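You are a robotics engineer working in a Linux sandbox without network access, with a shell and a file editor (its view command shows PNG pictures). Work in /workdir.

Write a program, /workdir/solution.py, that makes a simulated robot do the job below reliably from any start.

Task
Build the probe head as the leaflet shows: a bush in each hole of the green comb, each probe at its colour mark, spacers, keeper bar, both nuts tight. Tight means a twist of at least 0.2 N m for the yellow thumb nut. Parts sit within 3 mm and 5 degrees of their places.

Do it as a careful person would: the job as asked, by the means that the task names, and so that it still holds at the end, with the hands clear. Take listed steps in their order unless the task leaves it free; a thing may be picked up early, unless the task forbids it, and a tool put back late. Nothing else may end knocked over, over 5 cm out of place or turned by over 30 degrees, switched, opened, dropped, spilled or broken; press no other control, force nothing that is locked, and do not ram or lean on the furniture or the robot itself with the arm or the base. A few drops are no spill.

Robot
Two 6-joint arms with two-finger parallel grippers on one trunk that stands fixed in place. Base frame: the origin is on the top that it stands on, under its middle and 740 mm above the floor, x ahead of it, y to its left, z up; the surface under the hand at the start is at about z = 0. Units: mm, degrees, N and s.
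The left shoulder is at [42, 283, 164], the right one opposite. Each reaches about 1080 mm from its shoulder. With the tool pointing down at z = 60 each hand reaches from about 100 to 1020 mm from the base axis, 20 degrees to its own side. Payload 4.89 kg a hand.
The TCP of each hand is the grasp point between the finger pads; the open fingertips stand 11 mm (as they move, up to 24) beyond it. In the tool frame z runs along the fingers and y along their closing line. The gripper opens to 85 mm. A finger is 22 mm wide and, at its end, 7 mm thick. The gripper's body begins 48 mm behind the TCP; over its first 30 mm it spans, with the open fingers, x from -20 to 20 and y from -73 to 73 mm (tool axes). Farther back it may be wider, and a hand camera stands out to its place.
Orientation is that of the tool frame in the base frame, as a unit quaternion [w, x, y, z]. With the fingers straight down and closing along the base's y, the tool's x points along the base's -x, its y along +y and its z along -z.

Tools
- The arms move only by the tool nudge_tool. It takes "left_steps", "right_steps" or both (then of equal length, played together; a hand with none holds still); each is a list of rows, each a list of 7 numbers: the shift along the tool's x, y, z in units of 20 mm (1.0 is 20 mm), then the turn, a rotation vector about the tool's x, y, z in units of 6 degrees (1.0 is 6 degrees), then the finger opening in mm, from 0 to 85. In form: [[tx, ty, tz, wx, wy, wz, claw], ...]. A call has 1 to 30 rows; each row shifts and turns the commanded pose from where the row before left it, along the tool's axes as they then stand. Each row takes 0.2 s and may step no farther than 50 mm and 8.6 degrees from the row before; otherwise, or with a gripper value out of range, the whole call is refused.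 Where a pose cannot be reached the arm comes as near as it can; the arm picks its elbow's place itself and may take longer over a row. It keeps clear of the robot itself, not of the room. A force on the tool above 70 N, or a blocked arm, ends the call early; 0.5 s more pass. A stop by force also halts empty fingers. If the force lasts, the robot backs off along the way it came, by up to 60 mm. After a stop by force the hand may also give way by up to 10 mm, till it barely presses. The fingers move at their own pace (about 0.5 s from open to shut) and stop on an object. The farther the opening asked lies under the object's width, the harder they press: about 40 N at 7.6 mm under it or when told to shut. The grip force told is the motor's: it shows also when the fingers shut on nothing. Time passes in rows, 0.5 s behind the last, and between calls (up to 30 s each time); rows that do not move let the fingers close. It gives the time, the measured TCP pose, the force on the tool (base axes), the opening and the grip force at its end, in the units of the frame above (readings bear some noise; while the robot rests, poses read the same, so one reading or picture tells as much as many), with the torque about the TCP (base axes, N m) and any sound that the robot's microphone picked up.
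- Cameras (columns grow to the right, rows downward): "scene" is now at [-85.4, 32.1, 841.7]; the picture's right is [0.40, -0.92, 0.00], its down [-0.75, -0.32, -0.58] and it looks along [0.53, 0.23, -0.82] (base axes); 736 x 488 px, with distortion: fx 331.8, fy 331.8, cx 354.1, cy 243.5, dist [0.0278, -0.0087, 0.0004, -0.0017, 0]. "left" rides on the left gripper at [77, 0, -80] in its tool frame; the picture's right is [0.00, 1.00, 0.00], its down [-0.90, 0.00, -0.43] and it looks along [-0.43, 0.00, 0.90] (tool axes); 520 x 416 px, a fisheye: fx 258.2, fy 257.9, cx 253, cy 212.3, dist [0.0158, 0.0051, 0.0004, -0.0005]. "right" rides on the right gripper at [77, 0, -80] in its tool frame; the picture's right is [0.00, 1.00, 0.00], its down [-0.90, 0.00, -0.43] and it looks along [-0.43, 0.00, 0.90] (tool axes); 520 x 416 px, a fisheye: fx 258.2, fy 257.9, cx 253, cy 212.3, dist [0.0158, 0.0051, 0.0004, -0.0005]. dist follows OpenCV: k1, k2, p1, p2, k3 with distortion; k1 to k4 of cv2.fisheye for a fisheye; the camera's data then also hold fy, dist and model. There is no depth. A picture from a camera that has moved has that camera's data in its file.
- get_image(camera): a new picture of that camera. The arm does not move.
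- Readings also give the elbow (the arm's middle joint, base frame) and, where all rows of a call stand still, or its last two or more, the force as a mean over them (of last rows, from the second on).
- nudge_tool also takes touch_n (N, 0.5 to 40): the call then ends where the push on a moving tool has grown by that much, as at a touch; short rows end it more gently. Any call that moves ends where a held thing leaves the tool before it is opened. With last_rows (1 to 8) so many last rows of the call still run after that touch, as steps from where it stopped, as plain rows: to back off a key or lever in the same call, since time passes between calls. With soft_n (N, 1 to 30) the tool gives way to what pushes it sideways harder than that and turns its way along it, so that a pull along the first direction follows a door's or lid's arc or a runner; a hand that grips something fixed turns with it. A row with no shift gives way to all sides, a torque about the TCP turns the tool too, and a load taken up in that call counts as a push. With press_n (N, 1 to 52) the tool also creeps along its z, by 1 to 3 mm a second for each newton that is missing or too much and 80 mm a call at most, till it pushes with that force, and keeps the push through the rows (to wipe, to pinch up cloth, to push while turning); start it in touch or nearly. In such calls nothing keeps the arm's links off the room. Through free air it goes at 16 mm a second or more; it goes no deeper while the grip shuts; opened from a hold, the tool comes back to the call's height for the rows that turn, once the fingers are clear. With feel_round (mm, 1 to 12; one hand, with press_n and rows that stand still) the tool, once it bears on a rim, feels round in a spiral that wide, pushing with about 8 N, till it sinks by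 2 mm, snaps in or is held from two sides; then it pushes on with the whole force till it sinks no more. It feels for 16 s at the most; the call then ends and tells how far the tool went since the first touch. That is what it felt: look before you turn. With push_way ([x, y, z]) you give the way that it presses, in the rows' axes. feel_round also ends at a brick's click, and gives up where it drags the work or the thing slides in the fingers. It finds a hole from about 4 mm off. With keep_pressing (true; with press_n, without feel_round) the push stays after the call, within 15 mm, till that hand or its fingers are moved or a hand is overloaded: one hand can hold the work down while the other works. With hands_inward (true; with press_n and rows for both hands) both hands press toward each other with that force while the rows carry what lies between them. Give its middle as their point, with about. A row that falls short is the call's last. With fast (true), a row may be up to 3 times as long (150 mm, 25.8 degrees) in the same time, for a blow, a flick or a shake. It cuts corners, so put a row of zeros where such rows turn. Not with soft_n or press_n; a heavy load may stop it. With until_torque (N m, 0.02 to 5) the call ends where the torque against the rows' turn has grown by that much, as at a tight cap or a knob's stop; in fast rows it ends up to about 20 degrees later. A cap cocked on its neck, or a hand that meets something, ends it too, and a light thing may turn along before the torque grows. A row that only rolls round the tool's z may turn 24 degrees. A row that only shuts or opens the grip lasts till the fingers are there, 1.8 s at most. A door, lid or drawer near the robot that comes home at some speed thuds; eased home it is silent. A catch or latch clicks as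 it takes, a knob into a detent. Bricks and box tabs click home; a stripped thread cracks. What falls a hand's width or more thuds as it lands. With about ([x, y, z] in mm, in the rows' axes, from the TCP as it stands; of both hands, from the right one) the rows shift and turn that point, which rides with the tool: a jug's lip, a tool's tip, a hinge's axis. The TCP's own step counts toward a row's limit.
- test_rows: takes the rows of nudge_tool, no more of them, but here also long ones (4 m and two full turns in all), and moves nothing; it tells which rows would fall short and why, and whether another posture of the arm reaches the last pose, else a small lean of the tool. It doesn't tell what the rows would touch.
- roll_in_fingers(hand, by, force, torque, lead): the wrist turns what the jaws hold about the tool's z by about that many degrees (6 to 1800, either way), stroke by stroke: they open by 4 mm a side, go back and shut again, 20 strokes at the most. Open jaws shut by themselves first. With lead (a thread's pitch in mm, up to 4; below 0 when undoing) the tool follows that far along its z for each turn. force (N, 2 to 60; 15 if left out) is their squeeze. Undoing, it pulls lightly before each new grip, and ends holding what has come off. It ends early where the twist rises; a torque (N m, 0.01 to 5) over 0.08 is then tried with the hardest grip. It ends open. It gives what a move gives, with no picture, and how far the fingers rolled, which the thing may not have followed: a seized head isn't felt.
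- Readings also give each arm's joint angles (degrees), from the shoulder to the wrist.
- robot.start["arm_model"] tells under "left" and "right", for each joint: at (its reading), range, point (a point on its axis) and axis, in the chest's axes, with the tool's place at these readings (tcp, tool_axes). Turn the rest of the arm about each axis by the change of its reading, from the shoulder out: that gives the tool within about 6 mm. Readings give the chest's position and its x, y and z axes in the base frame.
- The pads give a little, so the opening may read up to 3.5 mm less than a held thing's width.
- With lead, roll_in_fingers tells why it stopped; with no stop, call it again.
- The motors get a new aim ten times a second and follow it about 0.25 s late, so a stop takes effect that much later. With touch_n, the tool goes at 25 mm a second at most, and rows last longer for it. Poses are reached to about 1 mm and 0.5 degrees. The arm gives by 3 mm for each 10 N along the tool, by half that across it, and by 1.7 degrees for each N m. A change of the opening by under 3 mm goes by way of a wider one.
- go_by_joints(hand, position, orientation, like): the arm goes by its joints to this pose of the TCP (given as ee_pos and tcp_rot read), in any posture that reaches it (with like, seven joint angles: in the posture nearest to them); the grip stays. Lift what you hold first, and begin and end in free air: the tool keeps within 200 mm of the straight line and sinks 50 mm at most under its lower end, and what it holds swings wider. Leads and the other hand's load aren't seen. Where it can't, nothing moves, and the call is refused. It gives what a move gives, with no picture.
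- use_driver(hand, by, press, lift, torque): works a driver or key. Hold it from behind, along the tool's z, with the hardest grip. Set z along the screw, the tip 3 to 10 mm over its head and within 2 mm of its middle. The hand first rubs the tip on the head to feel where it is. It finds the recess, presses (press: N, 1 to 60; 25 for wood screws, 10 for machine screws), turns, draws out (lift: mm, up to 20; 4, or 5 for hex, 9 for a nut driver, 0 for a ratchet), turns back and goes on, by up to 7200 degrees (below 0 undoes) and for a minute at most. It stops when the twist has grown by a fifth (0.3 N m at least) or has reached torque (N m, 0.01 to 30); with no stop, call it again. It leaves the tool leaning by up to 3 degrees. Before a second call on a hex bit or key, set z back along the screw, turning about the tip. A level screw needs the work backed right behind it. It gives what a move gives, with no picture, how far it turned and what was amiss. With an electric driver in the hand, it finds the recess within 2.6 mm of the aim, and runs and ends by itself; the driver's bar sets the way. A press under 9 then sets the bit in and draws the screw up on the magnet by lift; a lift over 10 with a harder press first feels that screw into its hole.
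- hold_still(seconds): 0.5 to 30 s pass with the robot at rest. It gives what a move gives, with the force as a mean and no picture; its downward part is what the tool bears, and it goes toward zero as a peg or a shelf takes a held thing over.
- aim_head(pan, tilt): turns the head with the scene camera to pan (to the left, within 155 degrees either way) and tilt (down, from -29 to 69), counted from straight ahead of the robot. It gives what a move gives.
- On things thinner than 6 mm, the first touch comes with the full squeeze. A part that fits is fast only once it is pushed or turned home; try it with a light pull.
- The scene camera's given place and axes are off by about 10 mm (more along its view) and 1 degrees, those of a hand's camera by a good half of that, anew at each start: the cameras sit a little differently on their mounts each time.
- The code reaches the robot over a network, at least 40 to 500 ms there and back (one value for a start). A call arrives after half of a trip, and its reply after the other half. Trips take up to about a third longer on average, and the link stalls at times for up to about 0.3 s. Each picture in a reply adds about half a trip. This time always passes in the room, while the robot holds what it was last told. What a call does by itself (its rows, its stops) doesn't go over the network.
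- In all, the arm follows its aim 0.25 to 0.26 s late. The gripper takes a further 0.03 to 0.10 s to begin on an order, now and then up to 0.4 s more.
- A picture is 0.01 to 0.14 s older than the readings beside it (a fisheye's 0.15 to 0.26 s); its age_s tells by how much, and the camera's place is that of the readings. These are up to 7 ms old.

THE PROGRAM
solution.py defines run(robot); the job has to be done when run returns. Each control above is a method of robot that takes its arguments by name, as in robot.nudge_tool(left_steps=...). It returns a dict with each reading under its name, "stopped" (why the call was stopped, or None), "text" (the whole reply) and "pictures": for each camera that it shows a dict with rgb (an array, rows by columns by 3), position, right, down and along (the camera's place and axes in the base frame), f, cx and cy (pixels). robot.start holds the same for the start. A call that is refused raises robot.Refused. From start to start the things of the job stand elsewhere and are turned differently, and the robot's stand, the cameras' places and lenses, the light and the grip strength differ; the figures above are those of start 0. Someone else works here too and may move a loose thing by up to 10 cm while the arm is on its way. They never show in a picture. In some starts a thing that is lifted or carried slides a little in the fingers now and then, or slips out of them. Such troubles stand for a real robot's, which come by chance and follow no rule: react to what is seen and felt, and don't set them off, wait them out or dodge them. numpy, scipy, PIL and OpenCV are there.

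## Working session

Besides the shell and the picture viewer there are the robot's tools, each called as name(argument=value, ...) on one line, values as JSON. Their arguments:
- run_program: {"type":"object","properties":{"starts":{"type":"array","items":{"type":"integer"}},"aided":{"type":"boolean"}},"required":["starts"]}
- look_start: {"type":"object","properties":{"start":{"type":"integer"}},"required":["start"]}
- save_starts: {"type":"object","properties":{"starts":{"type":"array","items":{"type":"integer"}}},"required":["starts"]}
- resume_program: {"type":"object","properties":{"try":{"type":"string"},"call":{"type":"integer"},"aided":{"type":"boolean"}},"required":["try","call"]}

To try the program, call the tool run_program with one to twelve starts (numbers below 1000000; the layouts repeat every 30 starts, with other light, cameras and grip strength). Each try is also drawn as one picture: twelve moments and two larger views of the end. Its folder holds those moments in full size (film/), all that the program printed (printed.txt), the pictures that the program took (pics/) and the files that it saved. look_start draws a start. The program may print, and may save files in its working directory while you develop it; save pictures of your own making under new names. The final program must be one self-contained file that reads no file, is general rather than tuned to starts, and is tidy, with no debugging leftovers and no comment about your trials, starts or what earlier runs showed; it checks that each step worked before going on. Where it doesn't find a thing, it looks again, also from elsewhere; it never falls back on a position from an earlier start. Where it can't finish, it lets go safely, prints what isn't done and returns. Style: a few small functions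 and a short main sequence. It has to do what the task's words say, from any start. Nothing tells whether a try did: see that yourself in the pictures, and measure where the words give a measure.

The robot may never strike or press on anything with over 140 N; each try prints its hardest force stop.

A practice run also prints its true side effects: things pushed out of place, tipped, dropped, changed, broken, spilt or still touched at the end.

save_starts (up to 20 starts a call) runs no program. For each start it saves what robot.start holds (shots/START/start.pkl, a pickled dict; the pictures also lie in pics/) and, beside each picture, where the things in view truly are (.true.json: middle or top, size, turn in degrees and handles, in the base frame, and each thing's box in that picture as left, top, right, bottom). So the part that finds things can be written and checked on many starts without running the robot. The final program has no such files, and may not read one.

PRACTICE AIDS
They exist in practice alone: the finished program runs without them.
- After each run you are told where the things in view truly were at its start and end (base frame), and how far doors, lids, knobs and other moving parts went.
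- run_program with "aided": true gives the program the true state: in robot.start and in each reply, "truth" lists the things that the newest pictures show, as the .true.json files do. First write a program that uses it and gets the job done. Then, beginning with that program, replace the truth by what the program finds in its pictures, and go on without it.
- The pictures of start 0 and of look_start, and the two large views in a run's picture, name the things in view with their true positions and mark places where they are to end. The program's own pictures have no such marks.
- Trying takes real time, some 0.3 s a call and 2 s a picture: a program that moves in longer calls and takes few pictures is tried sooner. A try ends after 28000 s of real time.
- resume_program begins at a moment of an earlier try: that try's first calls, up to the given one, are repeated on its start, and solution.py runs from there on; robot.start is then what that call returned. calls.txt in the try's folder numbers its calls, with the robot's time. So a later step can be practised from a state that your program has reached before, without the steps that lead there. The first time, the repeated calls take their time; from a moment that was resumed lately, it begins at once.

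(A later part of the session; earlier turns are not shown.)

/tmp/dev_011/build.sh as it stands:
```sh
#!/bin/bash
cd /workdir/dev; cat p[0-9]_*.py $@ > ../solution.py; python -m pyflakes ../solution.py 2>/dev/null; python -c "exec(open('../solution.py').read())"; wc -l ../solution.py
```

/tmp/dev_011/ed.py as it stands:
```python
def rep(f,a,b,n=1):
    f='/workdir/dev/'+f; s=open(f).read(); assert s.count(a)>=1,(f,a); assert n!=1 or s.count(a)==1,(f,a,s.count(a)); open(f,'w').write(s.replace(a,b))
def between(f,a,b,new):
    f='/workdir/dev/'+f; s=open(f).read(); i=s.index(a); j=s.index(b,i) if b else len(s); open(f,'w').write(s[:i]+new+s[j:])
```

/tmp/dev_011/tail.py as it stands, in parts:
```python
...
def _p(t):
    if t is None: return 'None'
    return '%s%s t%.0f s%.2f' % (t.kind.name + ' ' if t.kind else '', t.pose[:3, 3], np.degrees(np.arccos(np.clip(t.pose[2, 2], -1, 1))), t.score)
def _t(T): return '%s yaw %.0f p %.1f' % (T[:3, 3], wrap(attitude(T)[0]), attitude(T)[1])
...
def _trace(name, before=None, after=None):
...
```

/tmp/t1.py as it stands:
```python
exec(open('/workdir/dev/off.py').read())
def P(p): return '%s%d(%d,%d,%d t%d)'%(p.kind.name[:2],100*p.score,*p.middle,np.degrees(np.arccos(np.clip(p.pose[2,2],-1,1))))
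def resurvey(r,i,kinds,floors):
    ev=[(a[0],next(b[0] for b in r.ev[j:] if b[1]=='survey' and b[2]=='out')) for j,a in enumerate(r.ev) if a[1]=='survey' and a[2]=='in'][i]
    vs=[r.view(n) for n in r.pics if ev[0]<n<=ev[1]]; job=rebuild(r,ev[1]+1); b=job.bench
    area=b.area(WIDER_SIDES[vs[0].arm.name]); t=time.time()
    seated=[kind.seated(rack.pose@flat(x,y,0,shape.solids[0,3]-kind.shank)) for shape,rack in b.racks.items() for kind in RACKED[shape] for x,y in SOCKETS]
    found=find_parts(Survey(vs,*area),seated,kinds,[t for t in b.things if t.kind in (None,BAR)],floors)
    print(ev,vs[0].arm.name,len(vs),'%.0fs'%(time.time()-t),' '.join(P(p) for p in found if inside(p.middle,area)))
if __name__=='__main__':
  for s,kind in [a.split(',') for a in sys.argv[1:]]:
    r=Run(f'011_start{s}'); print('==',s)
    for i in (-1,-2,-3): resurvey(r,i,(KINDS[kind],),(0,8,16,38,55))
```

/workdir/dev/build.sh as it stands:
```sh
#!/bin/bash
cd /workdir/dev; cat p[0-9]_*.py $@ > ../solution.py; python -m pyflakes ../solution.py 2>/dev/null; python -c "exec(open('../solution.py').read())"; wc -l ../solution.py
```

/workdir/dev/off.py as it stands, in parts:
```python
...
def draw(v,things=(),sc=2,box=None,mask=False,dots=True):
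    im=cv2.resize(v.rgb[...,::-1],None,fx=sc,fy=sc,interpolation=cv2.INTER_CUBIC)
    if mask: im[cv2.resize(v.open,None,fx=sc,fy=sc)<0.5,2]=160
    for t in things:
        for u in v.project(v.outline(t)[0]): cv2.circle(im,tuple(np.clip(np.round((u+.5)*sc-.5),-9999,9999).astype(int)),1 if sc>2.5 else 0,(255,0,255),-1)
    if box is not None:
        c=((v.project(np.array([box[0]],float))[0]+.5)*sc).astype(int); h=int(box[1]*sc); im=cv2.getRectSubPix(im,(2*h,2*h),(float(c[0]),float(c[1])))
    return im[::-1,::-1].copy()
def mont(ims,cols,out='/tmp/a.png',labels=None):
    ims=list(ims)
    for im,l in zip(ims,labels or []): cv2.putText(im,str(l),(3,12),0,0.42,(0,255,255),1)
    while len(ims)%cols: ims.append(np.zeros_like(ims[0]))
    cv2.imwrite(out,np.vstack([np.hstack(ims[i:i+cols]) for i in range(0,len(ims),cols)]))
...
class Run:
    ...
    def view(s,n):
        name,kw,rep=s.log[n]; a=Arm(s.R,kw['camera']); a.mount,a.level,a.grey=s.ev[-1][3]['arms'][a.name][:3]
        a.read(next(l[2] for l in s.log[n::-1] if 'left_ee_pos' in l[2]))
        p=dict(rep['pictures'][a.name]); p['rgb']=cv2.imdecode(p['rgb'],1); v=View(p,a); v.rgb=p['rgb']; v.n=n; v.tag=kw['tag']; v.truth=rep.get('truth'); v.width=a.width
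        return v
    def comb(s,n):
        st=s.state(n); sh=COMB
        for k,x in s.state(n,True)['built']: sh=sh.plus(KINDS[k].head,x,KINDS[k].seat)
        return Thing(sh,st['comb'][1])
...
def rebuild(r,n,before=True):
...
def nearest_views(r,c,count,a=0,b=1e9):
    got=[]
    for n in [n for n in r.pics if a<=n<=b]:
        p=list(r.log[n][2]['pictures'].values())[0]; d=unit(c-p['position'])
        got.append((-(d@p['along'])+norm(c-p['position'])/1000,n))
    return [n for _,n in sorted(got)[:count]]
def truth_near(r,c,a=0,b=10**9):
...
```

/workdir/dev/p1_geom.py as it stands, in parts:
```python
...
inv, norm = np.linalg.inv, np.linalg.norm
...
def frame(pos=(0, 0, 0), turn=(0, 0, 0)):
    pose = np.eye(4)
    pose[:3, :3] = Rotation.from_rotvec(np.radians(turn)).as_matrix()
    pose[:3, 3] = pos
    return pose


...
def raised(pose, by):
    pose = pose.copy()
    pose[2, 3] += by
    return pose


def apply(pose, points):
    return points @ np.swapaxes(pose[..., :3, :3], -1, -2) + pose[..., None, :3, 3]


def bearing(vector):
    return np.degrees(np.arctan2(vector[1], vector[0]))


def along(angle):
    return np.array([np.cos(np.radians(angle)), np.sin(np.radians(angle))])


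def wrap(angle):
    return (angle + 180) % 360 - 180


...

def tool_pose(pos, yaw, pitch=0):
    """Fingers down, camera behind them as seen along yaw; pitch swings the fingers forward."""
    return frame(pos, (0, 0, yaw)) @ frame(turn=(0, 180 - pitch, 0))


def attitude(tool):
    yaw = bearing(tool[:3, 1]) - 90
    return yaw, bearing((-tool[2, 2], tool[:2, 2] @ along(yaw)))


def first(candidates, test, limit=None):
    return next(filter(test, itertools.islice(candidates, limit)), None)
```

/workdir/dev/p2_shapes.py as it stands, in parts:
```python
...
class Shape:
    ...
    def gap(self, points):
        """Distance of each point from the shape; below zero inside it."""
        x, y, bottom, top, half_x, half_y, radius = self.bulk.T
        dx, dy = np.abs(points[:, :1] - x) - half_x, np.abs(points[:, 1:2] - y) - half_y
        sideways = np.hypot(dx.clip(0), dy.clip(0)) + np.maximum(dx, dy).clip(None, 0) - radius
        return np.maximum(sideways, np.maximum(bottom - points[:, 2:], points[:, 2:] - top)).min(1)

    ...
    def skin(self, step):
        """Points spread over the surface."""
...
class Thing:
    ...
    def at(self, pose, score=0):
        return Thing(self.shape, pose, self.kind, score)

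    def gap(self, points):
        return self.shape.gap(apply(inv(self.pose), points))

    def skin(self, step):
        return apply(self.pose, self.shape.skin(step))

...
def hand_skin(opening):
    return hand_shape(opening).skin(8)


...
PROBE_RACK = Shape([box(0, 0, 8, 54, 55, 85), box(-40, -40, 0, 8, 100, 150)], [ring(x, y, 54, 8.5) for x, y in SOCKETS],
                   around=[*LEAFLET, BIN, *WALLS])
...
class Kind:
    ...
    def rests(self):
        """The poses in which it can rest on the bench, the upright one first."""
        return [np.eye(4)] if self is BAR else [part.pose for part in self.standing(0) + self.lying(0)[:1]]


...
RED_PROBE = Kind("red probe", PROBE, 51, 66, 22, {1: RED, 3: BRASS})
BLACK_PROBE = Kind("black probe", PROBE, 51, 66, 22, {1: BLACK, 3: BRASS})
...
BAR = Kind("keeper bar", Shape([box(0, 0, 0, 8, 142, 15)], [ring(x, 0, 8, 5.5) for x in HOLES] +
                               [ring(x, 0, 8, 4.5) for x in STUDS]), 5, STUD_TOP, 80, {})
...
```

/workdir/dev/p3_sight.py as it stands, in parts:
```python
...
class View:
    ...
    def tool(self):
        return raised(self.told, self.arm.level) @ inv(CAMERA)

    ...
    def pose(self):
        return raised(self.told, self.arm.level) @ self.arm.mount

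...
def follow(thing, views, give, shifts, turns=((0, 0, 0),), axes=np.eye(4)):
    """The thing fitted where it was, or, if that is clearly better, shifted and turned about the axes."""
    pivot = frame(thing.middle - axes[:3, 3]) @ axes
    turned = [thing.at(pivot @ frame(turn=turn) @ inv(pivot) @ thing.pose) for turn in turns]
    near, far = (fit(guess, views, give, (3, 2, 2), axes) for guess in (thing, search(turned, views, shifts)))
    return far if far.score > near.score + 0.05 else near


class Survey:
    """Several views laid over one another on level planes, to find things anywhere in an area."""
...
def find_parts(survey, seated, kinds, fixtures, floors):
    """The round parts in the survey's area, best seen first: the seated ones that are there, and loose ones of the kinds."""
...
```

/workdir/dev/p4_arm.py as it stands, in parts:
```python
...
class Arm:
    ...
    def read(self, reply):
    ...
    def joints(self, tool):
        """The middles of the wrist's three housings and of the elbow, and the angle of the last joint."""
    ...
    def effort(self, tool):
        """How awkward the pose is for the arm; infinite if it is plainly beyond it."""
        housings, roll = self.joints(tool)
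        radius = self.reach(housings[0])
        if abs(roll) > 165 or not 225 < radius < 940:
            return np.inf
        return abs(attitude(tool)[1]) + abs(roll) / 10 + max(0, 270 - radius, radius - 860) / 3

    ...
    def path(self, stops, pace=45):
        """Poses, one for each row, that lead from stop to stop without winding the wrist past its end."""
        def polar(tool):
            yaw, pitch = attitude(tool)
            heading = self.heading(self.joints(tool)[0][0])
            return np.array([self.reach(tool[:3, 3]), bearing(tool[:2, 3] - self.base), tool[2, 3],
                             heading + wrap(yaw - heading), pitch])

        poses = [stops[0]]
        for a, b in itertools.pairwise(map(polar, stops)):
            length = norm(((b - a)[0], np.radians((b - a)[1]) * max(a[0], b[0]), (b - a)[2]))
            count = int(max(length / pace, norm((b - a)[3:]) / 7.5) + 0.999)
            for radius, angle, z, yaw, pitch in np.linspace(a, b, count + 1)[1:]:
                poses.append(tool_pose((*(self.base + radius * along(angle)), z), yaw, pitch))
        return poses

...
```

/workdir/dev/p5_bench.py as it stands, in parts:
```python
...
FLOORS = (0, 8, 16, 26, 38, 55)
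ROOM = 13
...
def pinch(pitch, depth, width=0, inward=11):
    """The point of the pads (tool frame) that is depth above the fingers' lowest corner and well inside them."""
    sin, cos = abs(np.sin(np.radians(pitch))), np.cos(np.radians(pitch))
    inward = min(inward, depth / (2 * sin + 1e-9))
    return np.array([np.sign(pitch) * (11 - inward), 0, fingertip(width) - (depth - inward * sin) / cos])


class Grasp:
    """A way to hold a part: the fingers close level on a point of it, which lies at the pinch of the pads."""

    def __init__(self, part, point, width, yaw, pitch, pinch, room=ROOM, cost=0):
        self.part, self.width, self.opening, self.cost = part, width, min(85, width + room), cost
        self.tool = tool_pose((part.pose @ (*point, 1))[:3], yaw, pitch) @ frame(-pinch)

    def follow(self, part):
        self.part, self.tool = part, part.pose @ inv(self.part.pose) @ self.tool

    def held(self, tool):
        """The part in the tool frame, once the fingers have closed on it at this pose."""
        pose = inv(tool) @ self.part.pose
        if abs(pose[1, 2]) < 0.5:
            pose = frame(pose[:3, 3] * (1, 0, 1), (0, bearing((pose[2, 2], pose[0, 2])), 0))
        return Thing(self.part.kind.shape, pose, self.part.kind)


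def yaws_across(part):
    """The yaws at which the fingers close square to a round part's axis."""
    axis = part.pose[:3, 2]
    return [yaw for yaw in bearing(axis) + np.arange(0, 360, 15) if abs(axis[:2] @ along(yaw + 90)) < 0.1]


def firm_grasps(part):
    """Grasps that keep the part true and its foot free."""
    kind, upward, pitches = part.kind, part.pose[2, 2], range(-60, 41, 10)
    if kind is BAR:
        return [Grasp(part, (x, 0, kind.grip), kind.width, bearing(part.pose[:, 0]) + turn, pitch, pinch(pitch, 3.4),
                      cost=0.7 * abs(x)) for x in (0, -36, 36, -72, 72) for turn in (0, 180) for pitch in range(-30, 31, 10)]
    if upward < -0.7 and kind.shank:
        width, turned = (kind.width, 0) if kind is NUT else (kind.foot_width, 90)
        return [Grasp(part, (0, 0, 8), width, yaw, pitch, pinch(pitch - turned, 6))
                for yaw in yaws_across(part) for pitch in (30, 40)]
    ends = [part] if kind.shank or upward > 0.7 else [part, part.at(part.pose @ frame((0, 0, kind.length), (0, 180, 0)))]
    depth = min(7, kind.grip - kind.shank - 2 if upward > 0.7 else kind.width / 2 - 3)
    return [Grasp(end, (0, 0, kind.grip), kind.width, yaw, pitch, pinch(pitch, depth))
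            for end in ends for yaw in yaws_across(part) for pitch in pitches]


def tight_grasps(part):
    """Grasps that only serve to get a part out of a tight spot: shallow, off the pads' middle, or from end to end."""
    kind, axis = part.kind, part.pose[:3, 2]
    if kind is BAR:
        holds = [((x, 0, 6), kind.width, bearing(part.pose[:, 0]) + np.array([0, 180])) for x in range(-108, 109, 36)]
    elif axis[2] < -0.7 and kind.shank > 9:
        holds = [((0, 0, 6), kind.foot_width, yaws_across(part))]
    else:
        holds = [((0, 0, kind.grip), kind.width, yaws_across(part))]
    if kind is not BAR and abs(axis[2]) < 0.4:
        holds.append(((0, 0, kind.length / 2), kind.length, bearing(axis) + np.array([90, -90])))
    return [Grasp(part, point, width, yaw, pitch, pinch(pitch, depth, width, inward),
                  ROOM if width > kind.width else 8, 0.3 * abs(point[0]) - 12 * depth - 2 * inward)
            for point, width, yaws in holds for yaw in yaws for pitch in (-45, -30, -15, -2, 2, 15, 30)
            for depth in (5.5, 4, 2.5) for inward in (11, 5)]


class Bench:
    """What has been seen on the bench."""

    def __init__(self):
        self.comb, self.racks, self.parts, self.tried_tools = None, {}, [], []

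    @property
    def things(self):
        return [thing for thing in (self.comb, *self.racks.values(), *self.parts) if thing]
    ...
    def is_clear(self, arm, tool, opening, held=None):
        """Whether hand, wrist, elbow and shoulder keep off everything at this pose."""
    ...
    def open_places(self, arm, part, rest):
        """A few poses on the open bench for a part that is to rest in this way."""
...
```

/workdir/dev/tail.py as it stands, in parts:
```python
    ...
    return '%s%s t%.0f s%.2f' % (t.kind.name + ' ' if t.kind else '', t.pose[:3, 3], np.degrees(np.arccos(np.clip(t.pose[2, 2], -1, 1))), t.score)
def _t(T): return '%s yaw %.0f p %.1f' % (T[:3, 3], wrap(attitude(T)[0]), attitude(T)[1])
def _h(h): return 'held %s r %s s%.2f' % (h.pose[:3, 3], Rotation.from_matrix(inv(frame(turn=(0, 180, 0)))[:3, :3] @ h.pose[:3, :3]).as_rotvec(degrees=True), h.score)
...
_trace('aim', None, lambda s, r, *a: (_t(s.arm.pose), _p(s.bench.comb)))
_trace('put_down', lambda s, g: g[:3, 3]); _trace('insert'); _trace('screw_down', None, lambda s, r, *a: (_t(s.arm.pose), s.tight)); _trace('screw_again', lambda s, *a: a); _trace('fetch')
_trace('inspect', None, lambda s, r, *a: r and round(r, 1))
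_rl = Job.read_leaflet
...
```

```bash
cd /workdir; export OMP_NUM_THREADS=1; cat > /tmp/t3.py <<'E'
exec(open('/tmp/t1.py').read().split("if __name__")[0])
def T(t): return '%s yaw %.0f p %.0f'%(t[:3,3].round(),wrap(attitude(t)[0]),attitude(t)[1])
for s,kind,c in ((10,BLACK_PROBE,(345,-45,8)),(12,RED_PROBE,(361,297,8)),(15,RED_PROBE,(480,188,8))):
    r=Run(f'011_start{s}'); c=np.array(c,float); job=rebuild(r,len(r.log)-3); b=job.bench; b.parts=[p for p in b.parts if p.kind is not kind]
    vs=[r.view(n) for n in nearest_views(r,c,4,truth_near(r,c)[-1][0])]
    area=c[:2]+((-80,-80),(80,80))
    ps=find_parts(Survey(vs,*area),[],(kind,),[t for t in b.things if t.kind in (None,BAR)],FLOORS)
    p=ps[0]; print(s,P(p),p.pose[:3,3],p.pose[:3,2],'rack',b.racks[PROBE_RACK].pose[:2,3],'comb',b.comb.pose[:2,3],[P(q) for q in b.parts if norm(q.middle-c)<120])
    arm=job.right
    for name,gs in(('firm',firm_grasps(p)),('tight',tight_grasps(p))):
        ok=[g for g in gs if arm.effort(g.tool)<np.inf and b.is_clear(arm,g.tool,g.opening)]
        print('  ',name,len(gs),len(ok),[T(g.tool) for g in ok[:3]])
        g=min(gs,key=lambda g:arm.effort(g.tool)); hand=apply(raised(g.tool,2),hand_skin(round(g.opening)))
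        print('      ',T(g.tool),g.opening,'low',hand[:,2].min().round(1),[(t.kind.name if t.kind else 'fix',t.gap(hand).min().round(1)) for t in b.things if t.gap(hand).min()<6])
    print('  open',[q[:3,3].round() for q in b.open_places(arm,p,kind.rests[0])])
E
python /tmp/t3.py
```

```text
10 bl42(357,-44,8 t70) [309.54 -41.66  -7.93] [ 0.94 -0.05  0.33] rack [ 397.79 -164.99] comb [245.88 151.76] ['sp52(284,-67,20 t0)']
   firm 22 0 []
       [358. -44.  28.] yaw -3 p 0 29.2 low 5.6 [('fix', np.float64(-10.4))]
   tight 168 21 ['[347. -42.  18.] yaw 87 p -45', '[347. -42.  18.] yaw 87 p -45', '[347. -42.  19.] yaw 87 p -45']
       [358. -44.  31.] yaw -3 p -2 24.2 low 8.2 [('fix', np.float64(-7.9))]
  open [array([310.,  40.,   4.]), array([290.,  40.,   4.]), array([310.,  20.,   4.]), array([350.,  20.,   4.]), array([370.,  20.,   4.]), array([250.,  20.,   4.])]
12 re49(372,295,8 t79) [322.93 299.38  -0.68] [ 0.98 -0.09  0.18] rack [ 397.67 -165.9 ] comb [276.63 156.69] []
   firm 22 0 []
       [373. 295.  28.] yaw -5 p 0 29.2 low 5.5 [('fix', np.float64(-2.5))]
   tight 168 0 []
       [362. 296.  17.] yaw 85 p -2 85 low 8.0 [('fix', np.float64(-0.0)), ('keeper bar', np.float64(0.8))]
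  open [array([350.,  20.,   4.]), array([130.,  20.,   4.]), array([250.,  40.,   4.]), array([170.,  40.,   4.]), array([310.,  40.,   4.]), array([130.,   0.,   4.])]
15 re42(480,176,8 t83) [481.65 226.85   2.63] [-0.02 -0.99  0.11] rack [398.67 -15.33] comb [315.08 265.81] []
   firm 22 0 []
       [480. 176.  27.] yaw 89 p 0 29.2 low 5.4 [('fix', np.float64(-9.4))]
   tight 168 0 []
       [480. 177.  30.] yaw 89 p -2 24.2 low 8.0 [('fix', np.float64(-8.8))]
  open [array([130.,  60.,   4.]), array([130.,  40.,   4.]), array([ 90., 100.,   4.]), array([90., 60.,  4.]), array([ 70., 180.,   4.]), array([110.,   0.,   4.])]
```

```bash
cd /workdir/dev; export OMP_NUM_THREADS=1; cat ed.py; cat > /tmp/m5.py <<'E'
exec(open('/workdir/dev/ed.py').read())
rep('p3_sight.py','''    turned = [thing.at(pivot @ frame(turn=turn) @ inv(pivot) @ thing.pose) for turn in turns]
''','''    turned = [thing.at(pivot @ frame(turn=turn) @ inv(pivot) @ thing.pose) for turn in turns]
    turned = [guess for guess in turned if guess.skin(20)[:, 2].min() > -2] or [thing]
''')
rep('p5_bench.py','''        holds.append(((0, 0, kind.length / 2), kind.length, bearing(axis) + np.array([90, -90])))
''','''        holds += [((0, 0, kind.length / 2), kind.length, bearing(axis) + np.array([90, -90])),
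                  ((-4.5, 0, kind.grip), kind.width, yaws_across(part))]
''')
rep('p5_bench.py','''0.3 * abs(point[0]) - 12 * depth - 2 * inward)''','''0.3 * abs(point[0]) - 12 * depth - 2 * inward)''')
E
python /tmp/m5.py; python /tmp/t3.py
```

```text
def rep(f,a,b,n=1):
    f='/workdir/dev/'+f; s=open(f).read(); assert s.count(a)>=1,(f,a); assert n!=1 or s.count(a)==1,(f,a,s.count(a)); open(f,'w').write(s.replace(a,b))
def between(f,a,b,new):
    f='/workdir/dev/'+f; s=open(f).read(); i=s.index(a); j=s.index(b,i) if b else len(s); open(f,'w').write(s[:i]+new+s[j:])
10 bl44(356,-44,8 t82) [305.71 -44.33   1.75] [0.99 0.   0.14] rack [ 397.79 -164.99] comb [245.88 151.76] ['sp52(284,-67,20 t0)']
   firm 22 0 []
       [356. -44.  28.] yaw 0 p 0 29.2 low 5.6 [('fix', np.float64(-10.4))]
   tight 252 17 ['[345. -43.  19.] yaw 90 p -45', '[345. -43.  19.] yaw 90 p -45', '[345. -43.  20.] yaw 90 p -45']
       [357. -44.  31.] yaw 0 p -2 24.2 low 8.2 [('fix', np.float64(-8.0))]
  open [array([310.,  40.,   4.]), array([350.,  40.,   4.]), array([310.,  20.,   4.]), array([350.,  20.,   4.]), array([370.,  20.,   4.]), array([250.,  20.,   4.])]
12 re49(372,295,8 t79) [322.93 299.38  -0.68] [ 0.98 -0.09  0.18] rack [ 397.67 -165.9 ] comb [276.63 156.69] []
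   firm 22 0 []
       [373. 295.  28.] yaw -5 p 0 29.2 low 5.5 [('fix', np.float64(-2.5))]
   tight 252 24 ['[376. 295.  37.] yaw -5 p -30', '[376. 295.  37.] yaw -5 p -30', '[372. 295.  37.] yaw -5 p -15']
       [362. 296.  17.] yaw 85 p -2 85 low 8.0 [('fix', np.float64(-0.0)), ('keeper bar', np.float64(0.8))]
  open [array([350.,  20.,   4.]), array([130.,  20.,   4.]), array([250.,  40.,   4.]), array([170.,  40.,   4.]), array([310.,  40.,   4.]), array([130.,   0.,   4.])]
15 re42(480,176,8 t83) [481.65 226.85   2.63] [-0.02 -0.99  0.11] rack [398.67 -15.33] comb [315.08 265.81] []
   firm 22 0 []
       [480. 176.  27.] yaw 89 p 0 29.2 low 5.4 [('fix', np.float64(-9.4))]
   tight 252 0 []
       [480. 177.  35.] yaw 89 p -2 24.2 low 12.5 [('fix', np.float64(-9.7))]
  open [array([130.,  60.,   4.]), array([130.,  40.,   4.]), array([ 90., 100.,   4.]), array([90., 60.,  4.]), array([ 70., 180.,   4.]), array([110.,   0.,   4.])]
```

```bash
cd /workdir/dev; export OMP_NUM_THREADS=1; cat > /tmp/t4.py <<'E'
exec(open('/tmp/t1.py').read().split("if __name__")[0])
def T(t): return '%s yaw %.0f p %.0f'%(t[:3,3].round(),wrap(attitude(t)[0]),attitude(t)[1])
for s,kind,c in ((15,RED_PROBE,(480,188,8)),):
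    r=Run(f'011_start{s}'); c=np.array(c,float); job=rebuild(r,len(r.log)-3); b=job.bench; b.parts=[p for p in b.parts if p.kind is not kind]
    vs=[r.view(n) for n in nearest_views(r,c,4,truth_near(r,c)[-1][0])]
    area=c[:2]+((-80,-80),(80,80))
    p=find_parts(Survey(vs,*area),[],(kind,),[t for t in b.things if t.kind in (None,BAR)],FLOORS)[0]
    arm=job.right
    for g in [g for g in tight_grasps(p) if g.width>50][::3]:
        hand=apply(raised(g.tool,2),hand_skin(round(g.opening)))
        print('      ',T(g.tool),'%.0f'%arm.effort(g.tool),'low',hand[:,2].min().round(1),[(t.kind.name if t.kind else 'fix',t.gap(hand).min().round(1),hand[t.gap(hand).argmin()].round()) for t in b.things if t.gap(hand).min()<3.4], b.racks[PROBE_RACK].gap(arm.joints(g.tool)[0]).round())
    ns=nearest_views(r,c,30,truth_near(r,c)[-1][0]); ns=[ns[0],ns[12],ns[20],ns[29]]
    mont([draw(r.view(n),[p],3,(c,80)) for n in ns],2,labels=ns)
E
python /tmp/t4.py
```

```text
       [482. 188.  19.] yaw -1 p -45 48 low 5.0 [('fix', np.float64(-10.0), array([588., 216.,  90.]))] [-10.  28.  -8. 205.]
       [482. 188.  20.] yaw -1 p -45 48 low 6.5 [('fix', np.float64(-9.9), array([646., 180., 130.]))] [ -9.  28.  -7. 206.]
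       [481. 188.  18.] yaw -1 p -30 34 low 5.3 [('fix', np.float64(-10.0), array([558., 220., 110.]))] [  8.  68.  19. 252.]
       [480. 188.  20.] yaw -1 p -30 34 low 6.8 [('fix', np.float64(-9.9), array([537., 183.,  70.]))] [  9.  70.  20. 253.]
       [483. 188.  17.] yaw -1 p -15 19 low 5.5 [('fix', np.float64(-9.8), array([568., 206., 110.]))] [ 51. 110.  50. 285.]
       [478. 188.  18.] yaw -1 p -15 19 low 7.0 [('fix', np.float64(-8.3), array([562., 206., 112.]))] [ 54. 111.  55. 288.]
       [481. 188.  15.] yaw -1 p -2 7 low 5.6 [('fix', np.float64(-2.8), array([493., 238.,  13.]))] [ 93. 139.  79. 306.]
       [475. 188.  16.] yaw -1 p -2 7 low 7.1 [('fix', np.float64(2.7), array([487., 244.,  21.]))] [ 98. 141.  81. 309.]
       [480. 188.  15.] yaw -1 p 2 7 low 5.6 [('fix', np.float64(-2.8), array([493., 238.,   6.]))] [ 99. 146.  90. 310.]
       [486. 187.  16.] yaw -1 p 2 7 low 7.1 [('fix', np.float64(-7.9), array([499., 230.,   8.]))] [ 98. 141.  85. 309.]
       [478. 188.  17.] yaw -1 p 15 20 low 5.5 [('fix', np.float64(-2.9), array([493., 238.,  11.]))] [132. 174. 113. 322.]
       [484. 188.  18.] yaw -1 p 15 20 low 7.0 [('fix', np.float64(-7.3), array([499., 238.,  13.]))] [132. 169. 108. 320.]
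       [481. 188.  18.] yaw -1 p 30 35 low 5.3 [('fix', np.float64(-3.7), array([497., 238.,  16.]))] [165. 142. 122. 331.]
       [481. 188.  20.] yaw -1 p 30 35 low 6.8 [('fix', np.float64(-2.2), array([498., 238.,  18.]))] [164. 143. 121. 332.]
       [479. 188.  19.] yaw 179 p -45 58 low 5.0 [('fix', np.float64(-0.7), array([491., 238.,  15.]))] [136.  98.  88. 324.]
       [479. 188.  20.] yaw 179 p -45 58 low 6.5 [('fix', np.float64(-0.7), array([491., 238.,  17.]))] [137.  98.  90. 324.]
       [481. 188.  18.] yaw 179 p -30 43 low 5.3 [('fix', np.float64(-3.7), array([497., 238.,  16.]))] [165. 142. 122. 331.]
       [481. 188.  20.] yaw 179 p -30 43 low 6.8 [('fix', np.float64(-2.2), array([498., 238.,  18.]))] [164. 143. 121. 332.]
       [478. 188.  17.] yaw 179 p -15 28 low 5.5 [('fix', np.float64(-8.6), array([557., 164., 109.]))] [132. 174. 113. 322.]
       [484. 188.  18.] yaw 179 p -15 28 low 7.0 [('fix', np.float64(-9.9), array([564., 208., 110.]))] [132. 169. 108. 320.]
       [480. 188.  15.] yaw 179 p -2 15 low 5.6 [('fix', np.float64(-9.6), array([577., 207., 130.]))] [ 99. 146.  90. 310.]
       [486. 187.  16.] yaw 179 p -2 15 low 7.1 [('fix', np.float64(-9.9), array([583., 163., 110.]))] [ 98. 141.  85. 309.]
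       [481. 188.  15.] yaw 179 p 2 15 low 5.6 [('fix', np.float64(-9.6), array([561., 164., 110.]))] [ 93. 139.  79. 306.]
       [475. 188.  16.] yaw 179 p 2 15 low 7.1 [('fix', np.float64(-9.7), array([579., 207., 110.]))] [ 98. 141.  81. 309.]
       [483. 188.  17.] yaw 179 p 15 29 low 5.5 [('fix', np.float64(-10.0), array([576., 163.,  70.]))] [ 51. 110.  50. 285.]
       [478. 188.  18.] yaw 179 p 15 29 low 7.0 [('fix', np.float64(-9.6), array([559., 164.,  90.]))] [ 54. 111.  55. 288.]
       [481. 188.  18.] yaw 179 p 30 44 low 5.3 [('fix', np.float64(-10.0), array([558., 220., 110.]))] [  8.  68.  19. 252.]
       [480. 188.  20.] yaw 179 p 30 44 low 6.8 [('fix', np.float64(-9.9), array([587., 163.,  70.]))] [  9.  70.  20. 253.]
```

View /tmp/a.png

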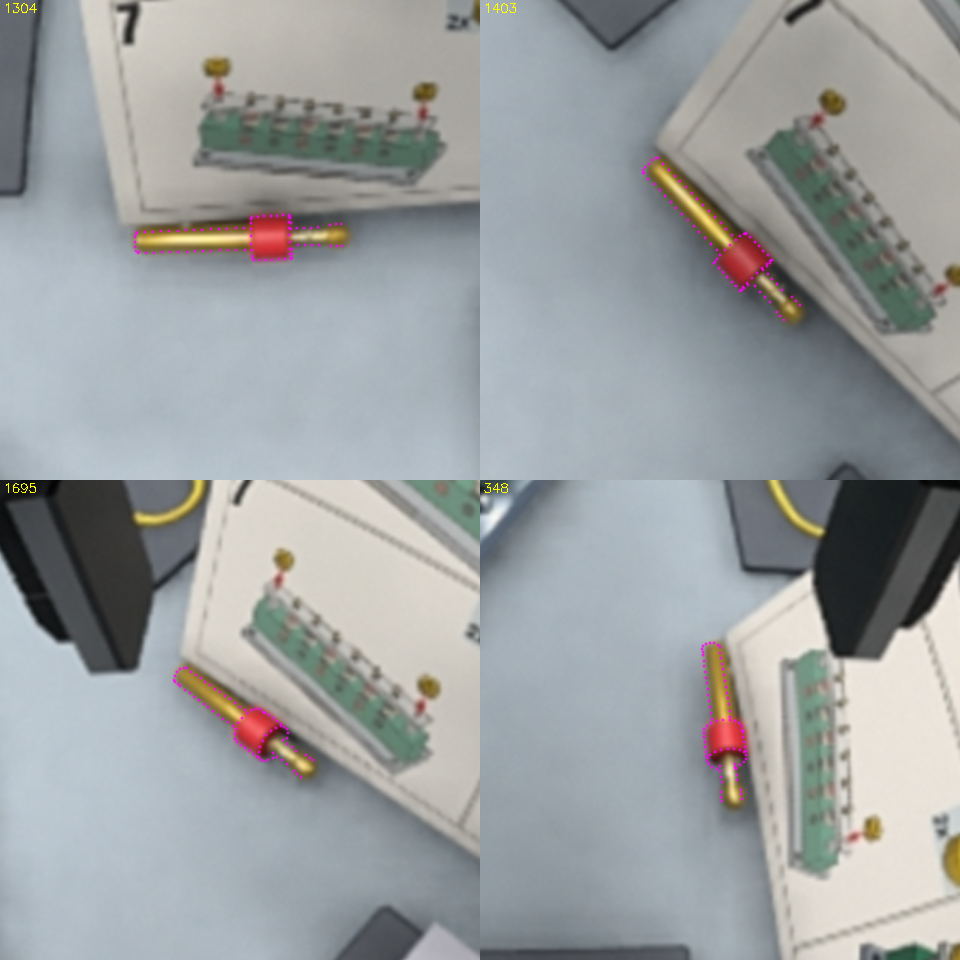

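```bash
cd /workdir/dev; export OMP_NUM_THREADS=1; cat > /tmp/m6.py <<'E'
exec(open('/workdir/dev/ed.py').read())
between('p1_geom.py','def tool_pose','def first','''def tool_pose(pos, yaw, pitch=0, lean=0):
    """Fingers down, camera behind them as seen along yaw; pitch swings the fingers forward and lean to the left."""
    return frame(pos, (0, 0, yaw)) @ frame(turn=(lean, 0, 0)) @ frame(turn=(0, 180 - pitch, 0))


def attitude(tool):
    """The tool's yaw, pitch and lean."""
    yaw, level = bearing(tool[:3, 1]) - 90, norm(tool[:2, 1])
    return yaw, bearing((-tool[2, 2] / level, tool[:2, 2] @ along(yaw))), bearing((level, tool[2, 1]))


''')
rep('p4_arm.py','''            yaw, pitch = attitude(tool)
''','''            yaw, *tilt = attitude(tool)
''')
rep('p4_arm.py','heading + wrap(yaw - heading), pitch])','heading + wrap(yaw - heading), *tilt])')
rep('p4_arm.py','''            for radius, angle, z, yaw, pitch in np.linspace(a, b, count + 1)[1:]:
                poses.append(tool_pose((*(self.base + radius * along(angle)), z), yaw, pitch))''','''            for radius, angle, z, *turn in np.linspace(a, b, count + 1)[1:]:
                poses.append(tool_pose((*(self.base + radius * along(angle)), z), *turn))''')
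rep('p4_arm.py','return abs(attitude(tool)[1]) + abs(roll)','return np.abs(attitude(tool)[1:]).sum() + abs(roll)')
between('p5_bench.py','class Grasp','    def follow','''class Grasp:
    """A way to hold a part: the fingers, turned so, close on a point of it, which lies at the pinch of the pads."""

    def __init__(self, part, point, width, turn, pinch, room=ROOM, cost=0):
        self.part, self.width, self.opening, self.cost = part, width, min(85, width + room), cost
        self.tool = tool_pose((part.pose @ (*point, 1))[:3], *turn) @ frame(-pinch)

''')
rep('p5_bench.py','kind.width, bearing(part.pose[:, 0]) + turn, pitch, pinch(pitch, 3.4),','kind.width, (bearing(part.pose[:, 0]) + turn, pitch), pinch(pitch, 3.4),')
rep('p5_bench.py','width, yaw, pitch, pinch(pitch - turned, 6))','width, (yaw, pitch), pinch(pitch - turned, 6))')
rep('p5_bench.py','kind.width, yaw, pitch, pinch(pitch, depth))','kind.width, (yaw, pitch), pinch(pitch, depth))')
between('p5_bench.py','def tight_grasps','class Bench','''def tight_grasps(part):
    """Grasps that only serve to get a part out of a tight spot: shallow, at the pads' edge, leaning, or from end to end."""
    kind, axis = part.kind, part.pose[:3, 2]
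    if kind is BAR:
        holds = [((x, 0, 6), kind.width, bearing(part.pose[:, 0]) + np.array([0, 180]), [0]) for x in range(-108, 109, 36)]
    elif abs(axis[2]) < 0.4:
        holds = [((x, 0, kind.grip), kind.width, yaws_across(part), (0, -15, 15)) for x in (0, -4.5)]
        holds.append(((0, 0, kind.length / 2), kind.length, bearing(axis) + np.array([90, -90]), [0]))
    elif axis[2] < 0 and kind.shank > 9:
        holds = [((0, 0, 6), kind.foot_width, yaws_across(part), [0])]
    else:
        holds = [((0, 0, kind.grip), kind.width, yaws_across(part), [0])]
    return [Grasp(part, point, width, (yaw, pitch, lean), pinch(pitch, depth, width, inward),
                  ROOM if width > kind.width else 8, abs(point[0]) * (0.3 if kind is BAR else 12) - 12 * depth - 3 * inward)
            for point, width, yaws, leans in holds for yaw in yaws for pitch in (-45, -30, -15, -2, 2, 15, 30)
            for lean in leans for depth in (5.5, 4, 2.5) for inward in (11, 6, 2.5)]


''')
rep('tail.py',"_trace('put_down', lambda s, g: g[:3, 3])","_trace('put_down', lambda s, g: (len(g), g[0][:3, 3], round(g[0][2, 2], 1)))")
rep('tail.py',"lambda s, r, *a: r and round(r, 1))","lambda s, r, *a: _p(r))")
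rep('tail.py',"def _t(T): return '%s yaw %.0f p %.1f' % (T[:3, 3], wrap(attitude(T)[0]), attitude(T)[1])","def _t(T): return '%s yaw %.0f p %.1f l %.1f' % (T[:3, 3], wrap(attitude(T)[0]), *attitude(T)[1:])")
E
python /tmp/m6.py; grep -n "attitude(" p*.py; sed -i "s/def T(t): .*/def T(t): return '%s yaw %.0f p %.0f l %.0f'%(t[:3,3].round(),wrap(attitude(t)[0]),*attitude(t)[1:])/" /tmp/t2.py; time python /tmp/t2.py
```

```text
p1_geom.py:68:def attitude(tool):
p4_arm.py:60:        return np.abs(attitude(tool)[1:]).sum() + abs(roll) / 10 + max(0, 270 - radius, radius - 860) / 3
p4_arm.py:76:            yaw, *tilt = attitude(tool)
p5_bench.py:21:    return sorted(tools, key=lambda tool: arm.effort(tool) + abs(wrap(attitude(tool)[0] - heading)) / 3)
p5_bench.py:159:            if tool[2, 2] < 0 and abs(tool[2, 1]) < 0.4 and low < attitude(tool)[1] < high and arm.effort(tool) < np.inf:
p6_job.py:206:        held, axes = arm.held.at(view.tool @ arm.held.pose), flat(0, 0, attitude(view.tool)[0])
10 ['bl44(356,-44,8 t82)', 'bl24(333,-52,16 t84)'] [273, 274, 276, 275]
    left ('[345. -40.  15.] yaw -90 p -2 l 0', np.float64(79.0), 85, (array([310.,  40.,   4.]), np.float64(0.1))) 0.5s
    right ('[345. -40.  15.] yaw 90 p 2 l 0', np.float64(79.0), 85, (array([310.,  40.,   4.]), np.float64(0.1))) 0.5s
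12 ['re49(372,295,8 t79)'] [294, 294, 295, 295]
    left ('[371. 290.  31.] yaw -5 p 2 l 15', np.float64(16.2), np.float64(24.2), (array([330., 260.,   4.]), np.float64(0.1))) 0.6s
    right ('[372. 290.  31.] yaw -5 p -2 l 15', np.float64(16.2), np.float64(24.2), (array([350.,  20.,   4.]), np.float64(0.1))) 0.8s
15 ['re42(480,176,8 t83)', 're26(481,181,24 t86)'] [286, 286, 282, 286]
    left ('[473. 188.  15.] yaw -1 p -2 l 0', np.float64(79.0), 85, (array([370., 180.,   4.]), np.float64(0.1))) 0.4s
    right ('[473. 188.  15.] yaw -1 p -2 l 0', np.float64(79.0), 85, (array([130.,  60.,   4.]), np.float64(0.1))) 0.5s
5 ['bu46(479,162,3 t180)'] [277, 291, 292, 278]
    left ('[465. 158.  41.] yaw 18 p 30 l 0', np.float64(16.0), np.float64(29.0), (array([430., 160.,  38.]), np.float64(-1.0))) 0.5s
    right ('[465. 158.  41.] yaw 18 p 30 l 0', np.float64(16.0), np.float64(29.0), (array([151., 160.,   8.]), np.float64(0.1))) 0.3s
1 ['bu80(435,547,12 t84)', 'bu35(413,492,20 t84)', 'bu35(413,468,20 t84)', 'bu35(398,594,20 t70)', 'bu32(414,545,12 t89)'] [185, 185, 183, 182]
    left ('[433. 545.  31.] yaw 42 p 10 l 0', np.float64(24.0), np.float64(37.0), (array([331., 700.,   8.]), np.float64(0.1))) 0.3s
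    right ('[432. 544.  33.] yaw 42 p 30 l 0', np.float64(24.0), np.float64(32.0), (array([191., 200.,   8.]), np.float64(0.1))) 0.4s
19 ['bu70(483,332,12 t84)', 'bu50(455,359,20 t83)', 'bu43(518,402,20 t72)', 'bu41(508,415,12 t80)', 'bu41(532,331,20 t73)', 'bu37(464,398,20 t85)', 'bu30(439,349,20 t86)'] [201, 195, 201, 203]
    left ('[481. 334.  31.] yaw -46 p 10 l 0', np.float64(24.0), np.float64(37.0), (array([391., 280.,   8.]), np.float64(0.1))) 0.4s
    right ('[481. 334.  31.] yaw 134 p -10 l 0', np.float64(24.0), np.float64(37.0), (array([371., 120.,   8.]), np.float64(0.1))) 0.4s
real	0m32.652s
user	0m31.820s
sys	0m0.792s
```

```bash
cd /workdir/dev; ./build.sh tail.py
```

```text
1472 ../solution.py
```

run_program(starts=[1,5,6,10,12,15,19,2,9,11], aided=true)

```text
start 1: the program ran to its end; ended at 1084 s after 633 calls; force stops 0; side effects: none; picture: runs/012_start1/film.png
truly, at the start (base frame, mm): green probe comb middle [244.0, 66.0, 49.0], turned -8.0 degrees; insulating bush middle [350.0, 515.0, 27.0], turned -83.0 degrees; red contact probe middle [318.0, -105.0, 50.0], turned -90.0 degrees; insulating bush middle [318.0, 415.0, 29.0], turned -90.0 degrees; black contact probe middle [378.0, -105.0, 50.0], turned -90.0 degrees; insulating bush middle [337.0, 296.0, 19.0], turned 159.0 degrees; red contact probe middle [318.0, -165.0, 50.0], turned -90.0 degrees; insulating bush middle [426.0, 538.0, 10.0], turned 151.0 degrees; black contact probe middle [378.0, -165.0, 50.0], turned -90.0 degrees; insulating bush middle [443.0, 440.0, 19.0], turned -14.0 degrees; red contact probe middle [318.0, -225.0, 50.0], turned -90.0 degrees; insulating bush middle [418.0, 280.0, 10.0], turned 99.0 degrees; black contact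 probe middle [378.0, -225.0, 50.0], turned -90.0 degrees; keeper bar middle [248.0, 455.0, 22.0], turned -90.0 degrees; steel spacer middle [109.0, -51.0, 12.0], turned -17.0 degrees; steel spacer middle [245.0, -129.0, 20.0], turned 170.0 degrees
truly, at the end (base frame, mm): green probe comb middle [244.0, 66.0, 49.0], turned -8.0 degrees; insulating bush middle [262.0, 64.0, 47.0], turned -123.0 degrees; red contact probe middle [318.0, -105.0, 50.0], turned -90.0 degrees; insulating bush middle [155.0, 79.0, 47.0], turned -119.0 degrees; black contact probe middle [378.0, -105.0, 50.0], turned -90.0 degrees; insulating bush middle [191.0, 74.0, 47.0], turned 152.0 degrees; red contact probe middle [318.0, -165.0, 50.0], turned -90.0 degrees; insulating bush middle [319.0, 686.0, 10.0], turned -26.0 degrees; black contact probe middle [378.0, -165.0, 50.0], turned -90.0 degrees; insulating bush middle [225.0, 69.0, 47.0], turned -29.0 degrees; red contact probe middle [318.0, -225.0, 50.0], turned -90.0 degrees; insulating bush middle [296.0, 59.0, 47.0], turned -167.0 degrees; black contact probe middle [378.0, -225.0, 50.0], turned -90.0 degrees; keeper bar middle [248.0, 455.0, 22.0], turned -90.0 degrees; steel spacer middle [109.0, -51.0, 12.0], turned -17.0 degrees; steel spacer middle [245.0, -129.0, 20.0], turned 170.0 degrees
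43.8  13.5] t91 s0.48', '[240.7 548.7  33. ] yaw 90 p -15.0 l 0.0')
Trying again: the bush is not where it was seen.
#596 1010s inspect None 
#606 1022s survey buT84_37(263,319) buT93_35(235,336) buT74_47(232,459) buT73_44(231,427) buT82_44(307,677) buT74_43(232,482) buT72_36(275,473) buT74_36(232,552) buT81_34(225,425) buT72_32(275,414) buT75_32(231,588) buT72_31(275,362) (14 cpu)
#609 1038s look_closely d [ 5.6 -0.8  9.3] s0.35 
Trying again: the left hand cannot get at the bush.
#616 1051s inspect None 
#627 1063s survey buT84_37(263,319) buT93_35(235,336) buT64_46(231,439) buT83_46(307,677) buT79_44(404,417) buT65_42(231,479) buT76_41(224,438) buT78_36(404,375) buT78_35(404,446) buT79_33(404,466) buT78_33(404,486) buT69_32(277,414) buT69_31(277,473) buT80_30(437,408) (10 cpu)
Trying again: the bush is not where it was seen.
Not done: the bush could not be fitted.
#633 1084s cpu 305
.............................................................................................................................................................................................................................................................................................................................................................................................................................................................................................................................................................................................................................................................................................................................................................................................................................................................................................................................................................................................................................................................................................................................................................................................................................................................................................................................................................................................................................................................................................................................................................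...................................................................................................

start 5: the program ran to its end; ended at 680 s after 410 calls; force stops 0; side effects: none; picture: runs/012_start5/film.png
truly, at the start (base frame, mm): green probe comb middle [329.0, 218.0, 49.0], turned -102.0 degrees; insulating bush middle [368.0, 575.0, 29.0], turned -90.0 degrees; red contact probe middle [368.0, -5.0, 50.0], turned -90.0 degrees; insulating bush middle [368.0, 515.0, 29.0], turned -90.0 degrees; black contact probe middle [428.0, -5.0, 50.0], turned -90.0 degrees; insulating bush middle [368.0, 455.0, 29.0], turned -90.0 degrees; red contact probe middle [368.0, -65.0, 50.0], turned -90.0 degrees; insulating bush middle [461.0, 568.0, 29.0], turned -153.0 degrees; black contact probe middle [428.0, -65.0, 50.0], turned -90.0 degrees; insulating bush middle [428.0, 515.0, 29.0], turned -90.0 degrees; red contact probe middle [368.0, -125.0, 50.0], turned -90.0 degrees; insulating bush middle [475.0, 407.0, 19.0], turned 133.0 degrees; black contact probe middle [428.0, -125.0, 50.0], turned -90.0 degrees; keeper bar middle [298.0, 555.0, 22.0], turned -90.0 degrees; steel spacer middle [312.0, 14.0, 20.0], turned -37.0 degrees; steel spacer middle [241.0, -71.0, 8.0], turned 88.0 degrees
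truly, at the end (base frame, mm): green probe comb middle [329.0, 218.0, 49.0], turned -102.0 degrees; insulating bush middle [326.0, 200.0, 47.0], turned 98.0 degrees; red contact probe middle [317.0, 165.0, 62.0], turned -56.0 degrees; insulating bush middle [333.0, 236.0, 47.0], turned -61.0 degrees; black contact probe middle [311.0, 130.0, 62.0], turned -49.0 degrees; insulating bush middle [348.0, 307.0, 47.0], turned -44.0 degrees; red contact probe middle [333.0, 236.0, 62.0], turned -39.0 degrees; insulating bush middle [311.0, 130.0, 47.0], turned 55.0 degrees; black contact probe middle [340.0, 271.0, 62.0], turned -42.0 degrees; insulating bush middle [340.0, 271.0, 47.0], turned -35.0 degrees; red contact probe middle [348.0, 307.0, 62.0], turned -35.0 degrees; insulating bush middle [317.0, 165.0, 47.0], turned 10.0 degrees; black contact probe middle [326.0, 199.0, 62.0], turned -29.0 degrees; keeper bar middle [298.0, 555.0, 22.0], turned -90.0 degrees; steel spacer middle [356.0, 343.0, 68.0], turned 10.0 degrees; steel spacer middle [241.0, -71.0, 8.0], turned 88.0 degrees
_down (13, array([170., -80.,   0.]), np.float64(1.0))
Trying again: the right hand finds no clear way.
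#399 648s put_down (13, array([170., -80.,   0.]), np.float64(1.0))
Trying again: the right hand finds no clear way.
#400 648s put_down (13, array([170., -80.,   0.]), np.float64(1.0))
Trying again: the right hand finds no clear way.
#401 648s put_down (13, array([170., -80.,   0.]), np.float64(1.0))
Trying again: the right hand finds no clear way.
#402 648s put_down (13, array([170., -80.,   0.]), np.float64(1.0))
Trying again: the right hand finds no clear way.
#403 648s put_down (13, array([170., -80.,   0.]), np.float64(1.0))
Trying again: the right hand finds no clear way.
Not done: the spacer could not be fitted.
#404 648s put_down (13, array([170., -80.,   0.]), np.float64(1.0))
   #406 669s [] nudge z 29.8 [ 0.4 -0.9  0.3] stopped in row 5 (right hand): TOUCH
#410 680s cpu 68
................................................................................................................................................................................................................................................................................................................................................................................................................................................................................................................................................................................................................................................................................................................................................................................................................................................................................................................................................................................................................................................................................................................................................................................................................................................................................................................................................................................................................................................................................................................................................................................................................................................................

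start 6: the program ran to its end; ended at 1133 s after 821 calls; force stops 1, the hardest at 98 N; side effects: none; picture: runs/012_start6/film.png
truly, at the start (base frame, mm): green probe comb middle [135.0, 131.0, 49.0], turned -9.0 degrees; insulating bush middle [268.0, 475.0, 29.0], turned -90.0 degrees; red contact probe middle [268.0, -105.0, 50.0], turned -90.0 degrees; insulating bush middle [268.0, 415.0, 29.0], turned -90.0 degrees; black contact probe middle [328.0, -105.0, 50.0], turned -90.0 degrees; insulating bush middle [268.0, 355.0, 29.0], turned -90.0 degrees; red contact probe middle [268.0, -165.0, 50.0], turned -90.0 degrees; insulating bush middle [374.0, 512.0, 19.0], turned 85.0 degrees; black contact probe middle [328.0, -165.0, 50.0], turned -90.0 degrees; insulating bush middle [368.0, 372.0, 19.0], turned 76.0 degrees; red contact probe middle [268.0, -225.0, 50.0], turned -90.0 degrees; insulating bush middle [387.0, 325.0, 19.0], turned 105.0 degrees; black contact probe middle [328.0, -225.0, 50.0], turned -90.0 degrees; keeper bar middle [198.0, 455.0, 22.0], turned -90.0 degrees; steel spacer middle [93.0, -93.0, 12.0], turned -145.0 degrees; steel spacer middle [188.0, -193.0, 20.0], turned 15.0 degrees
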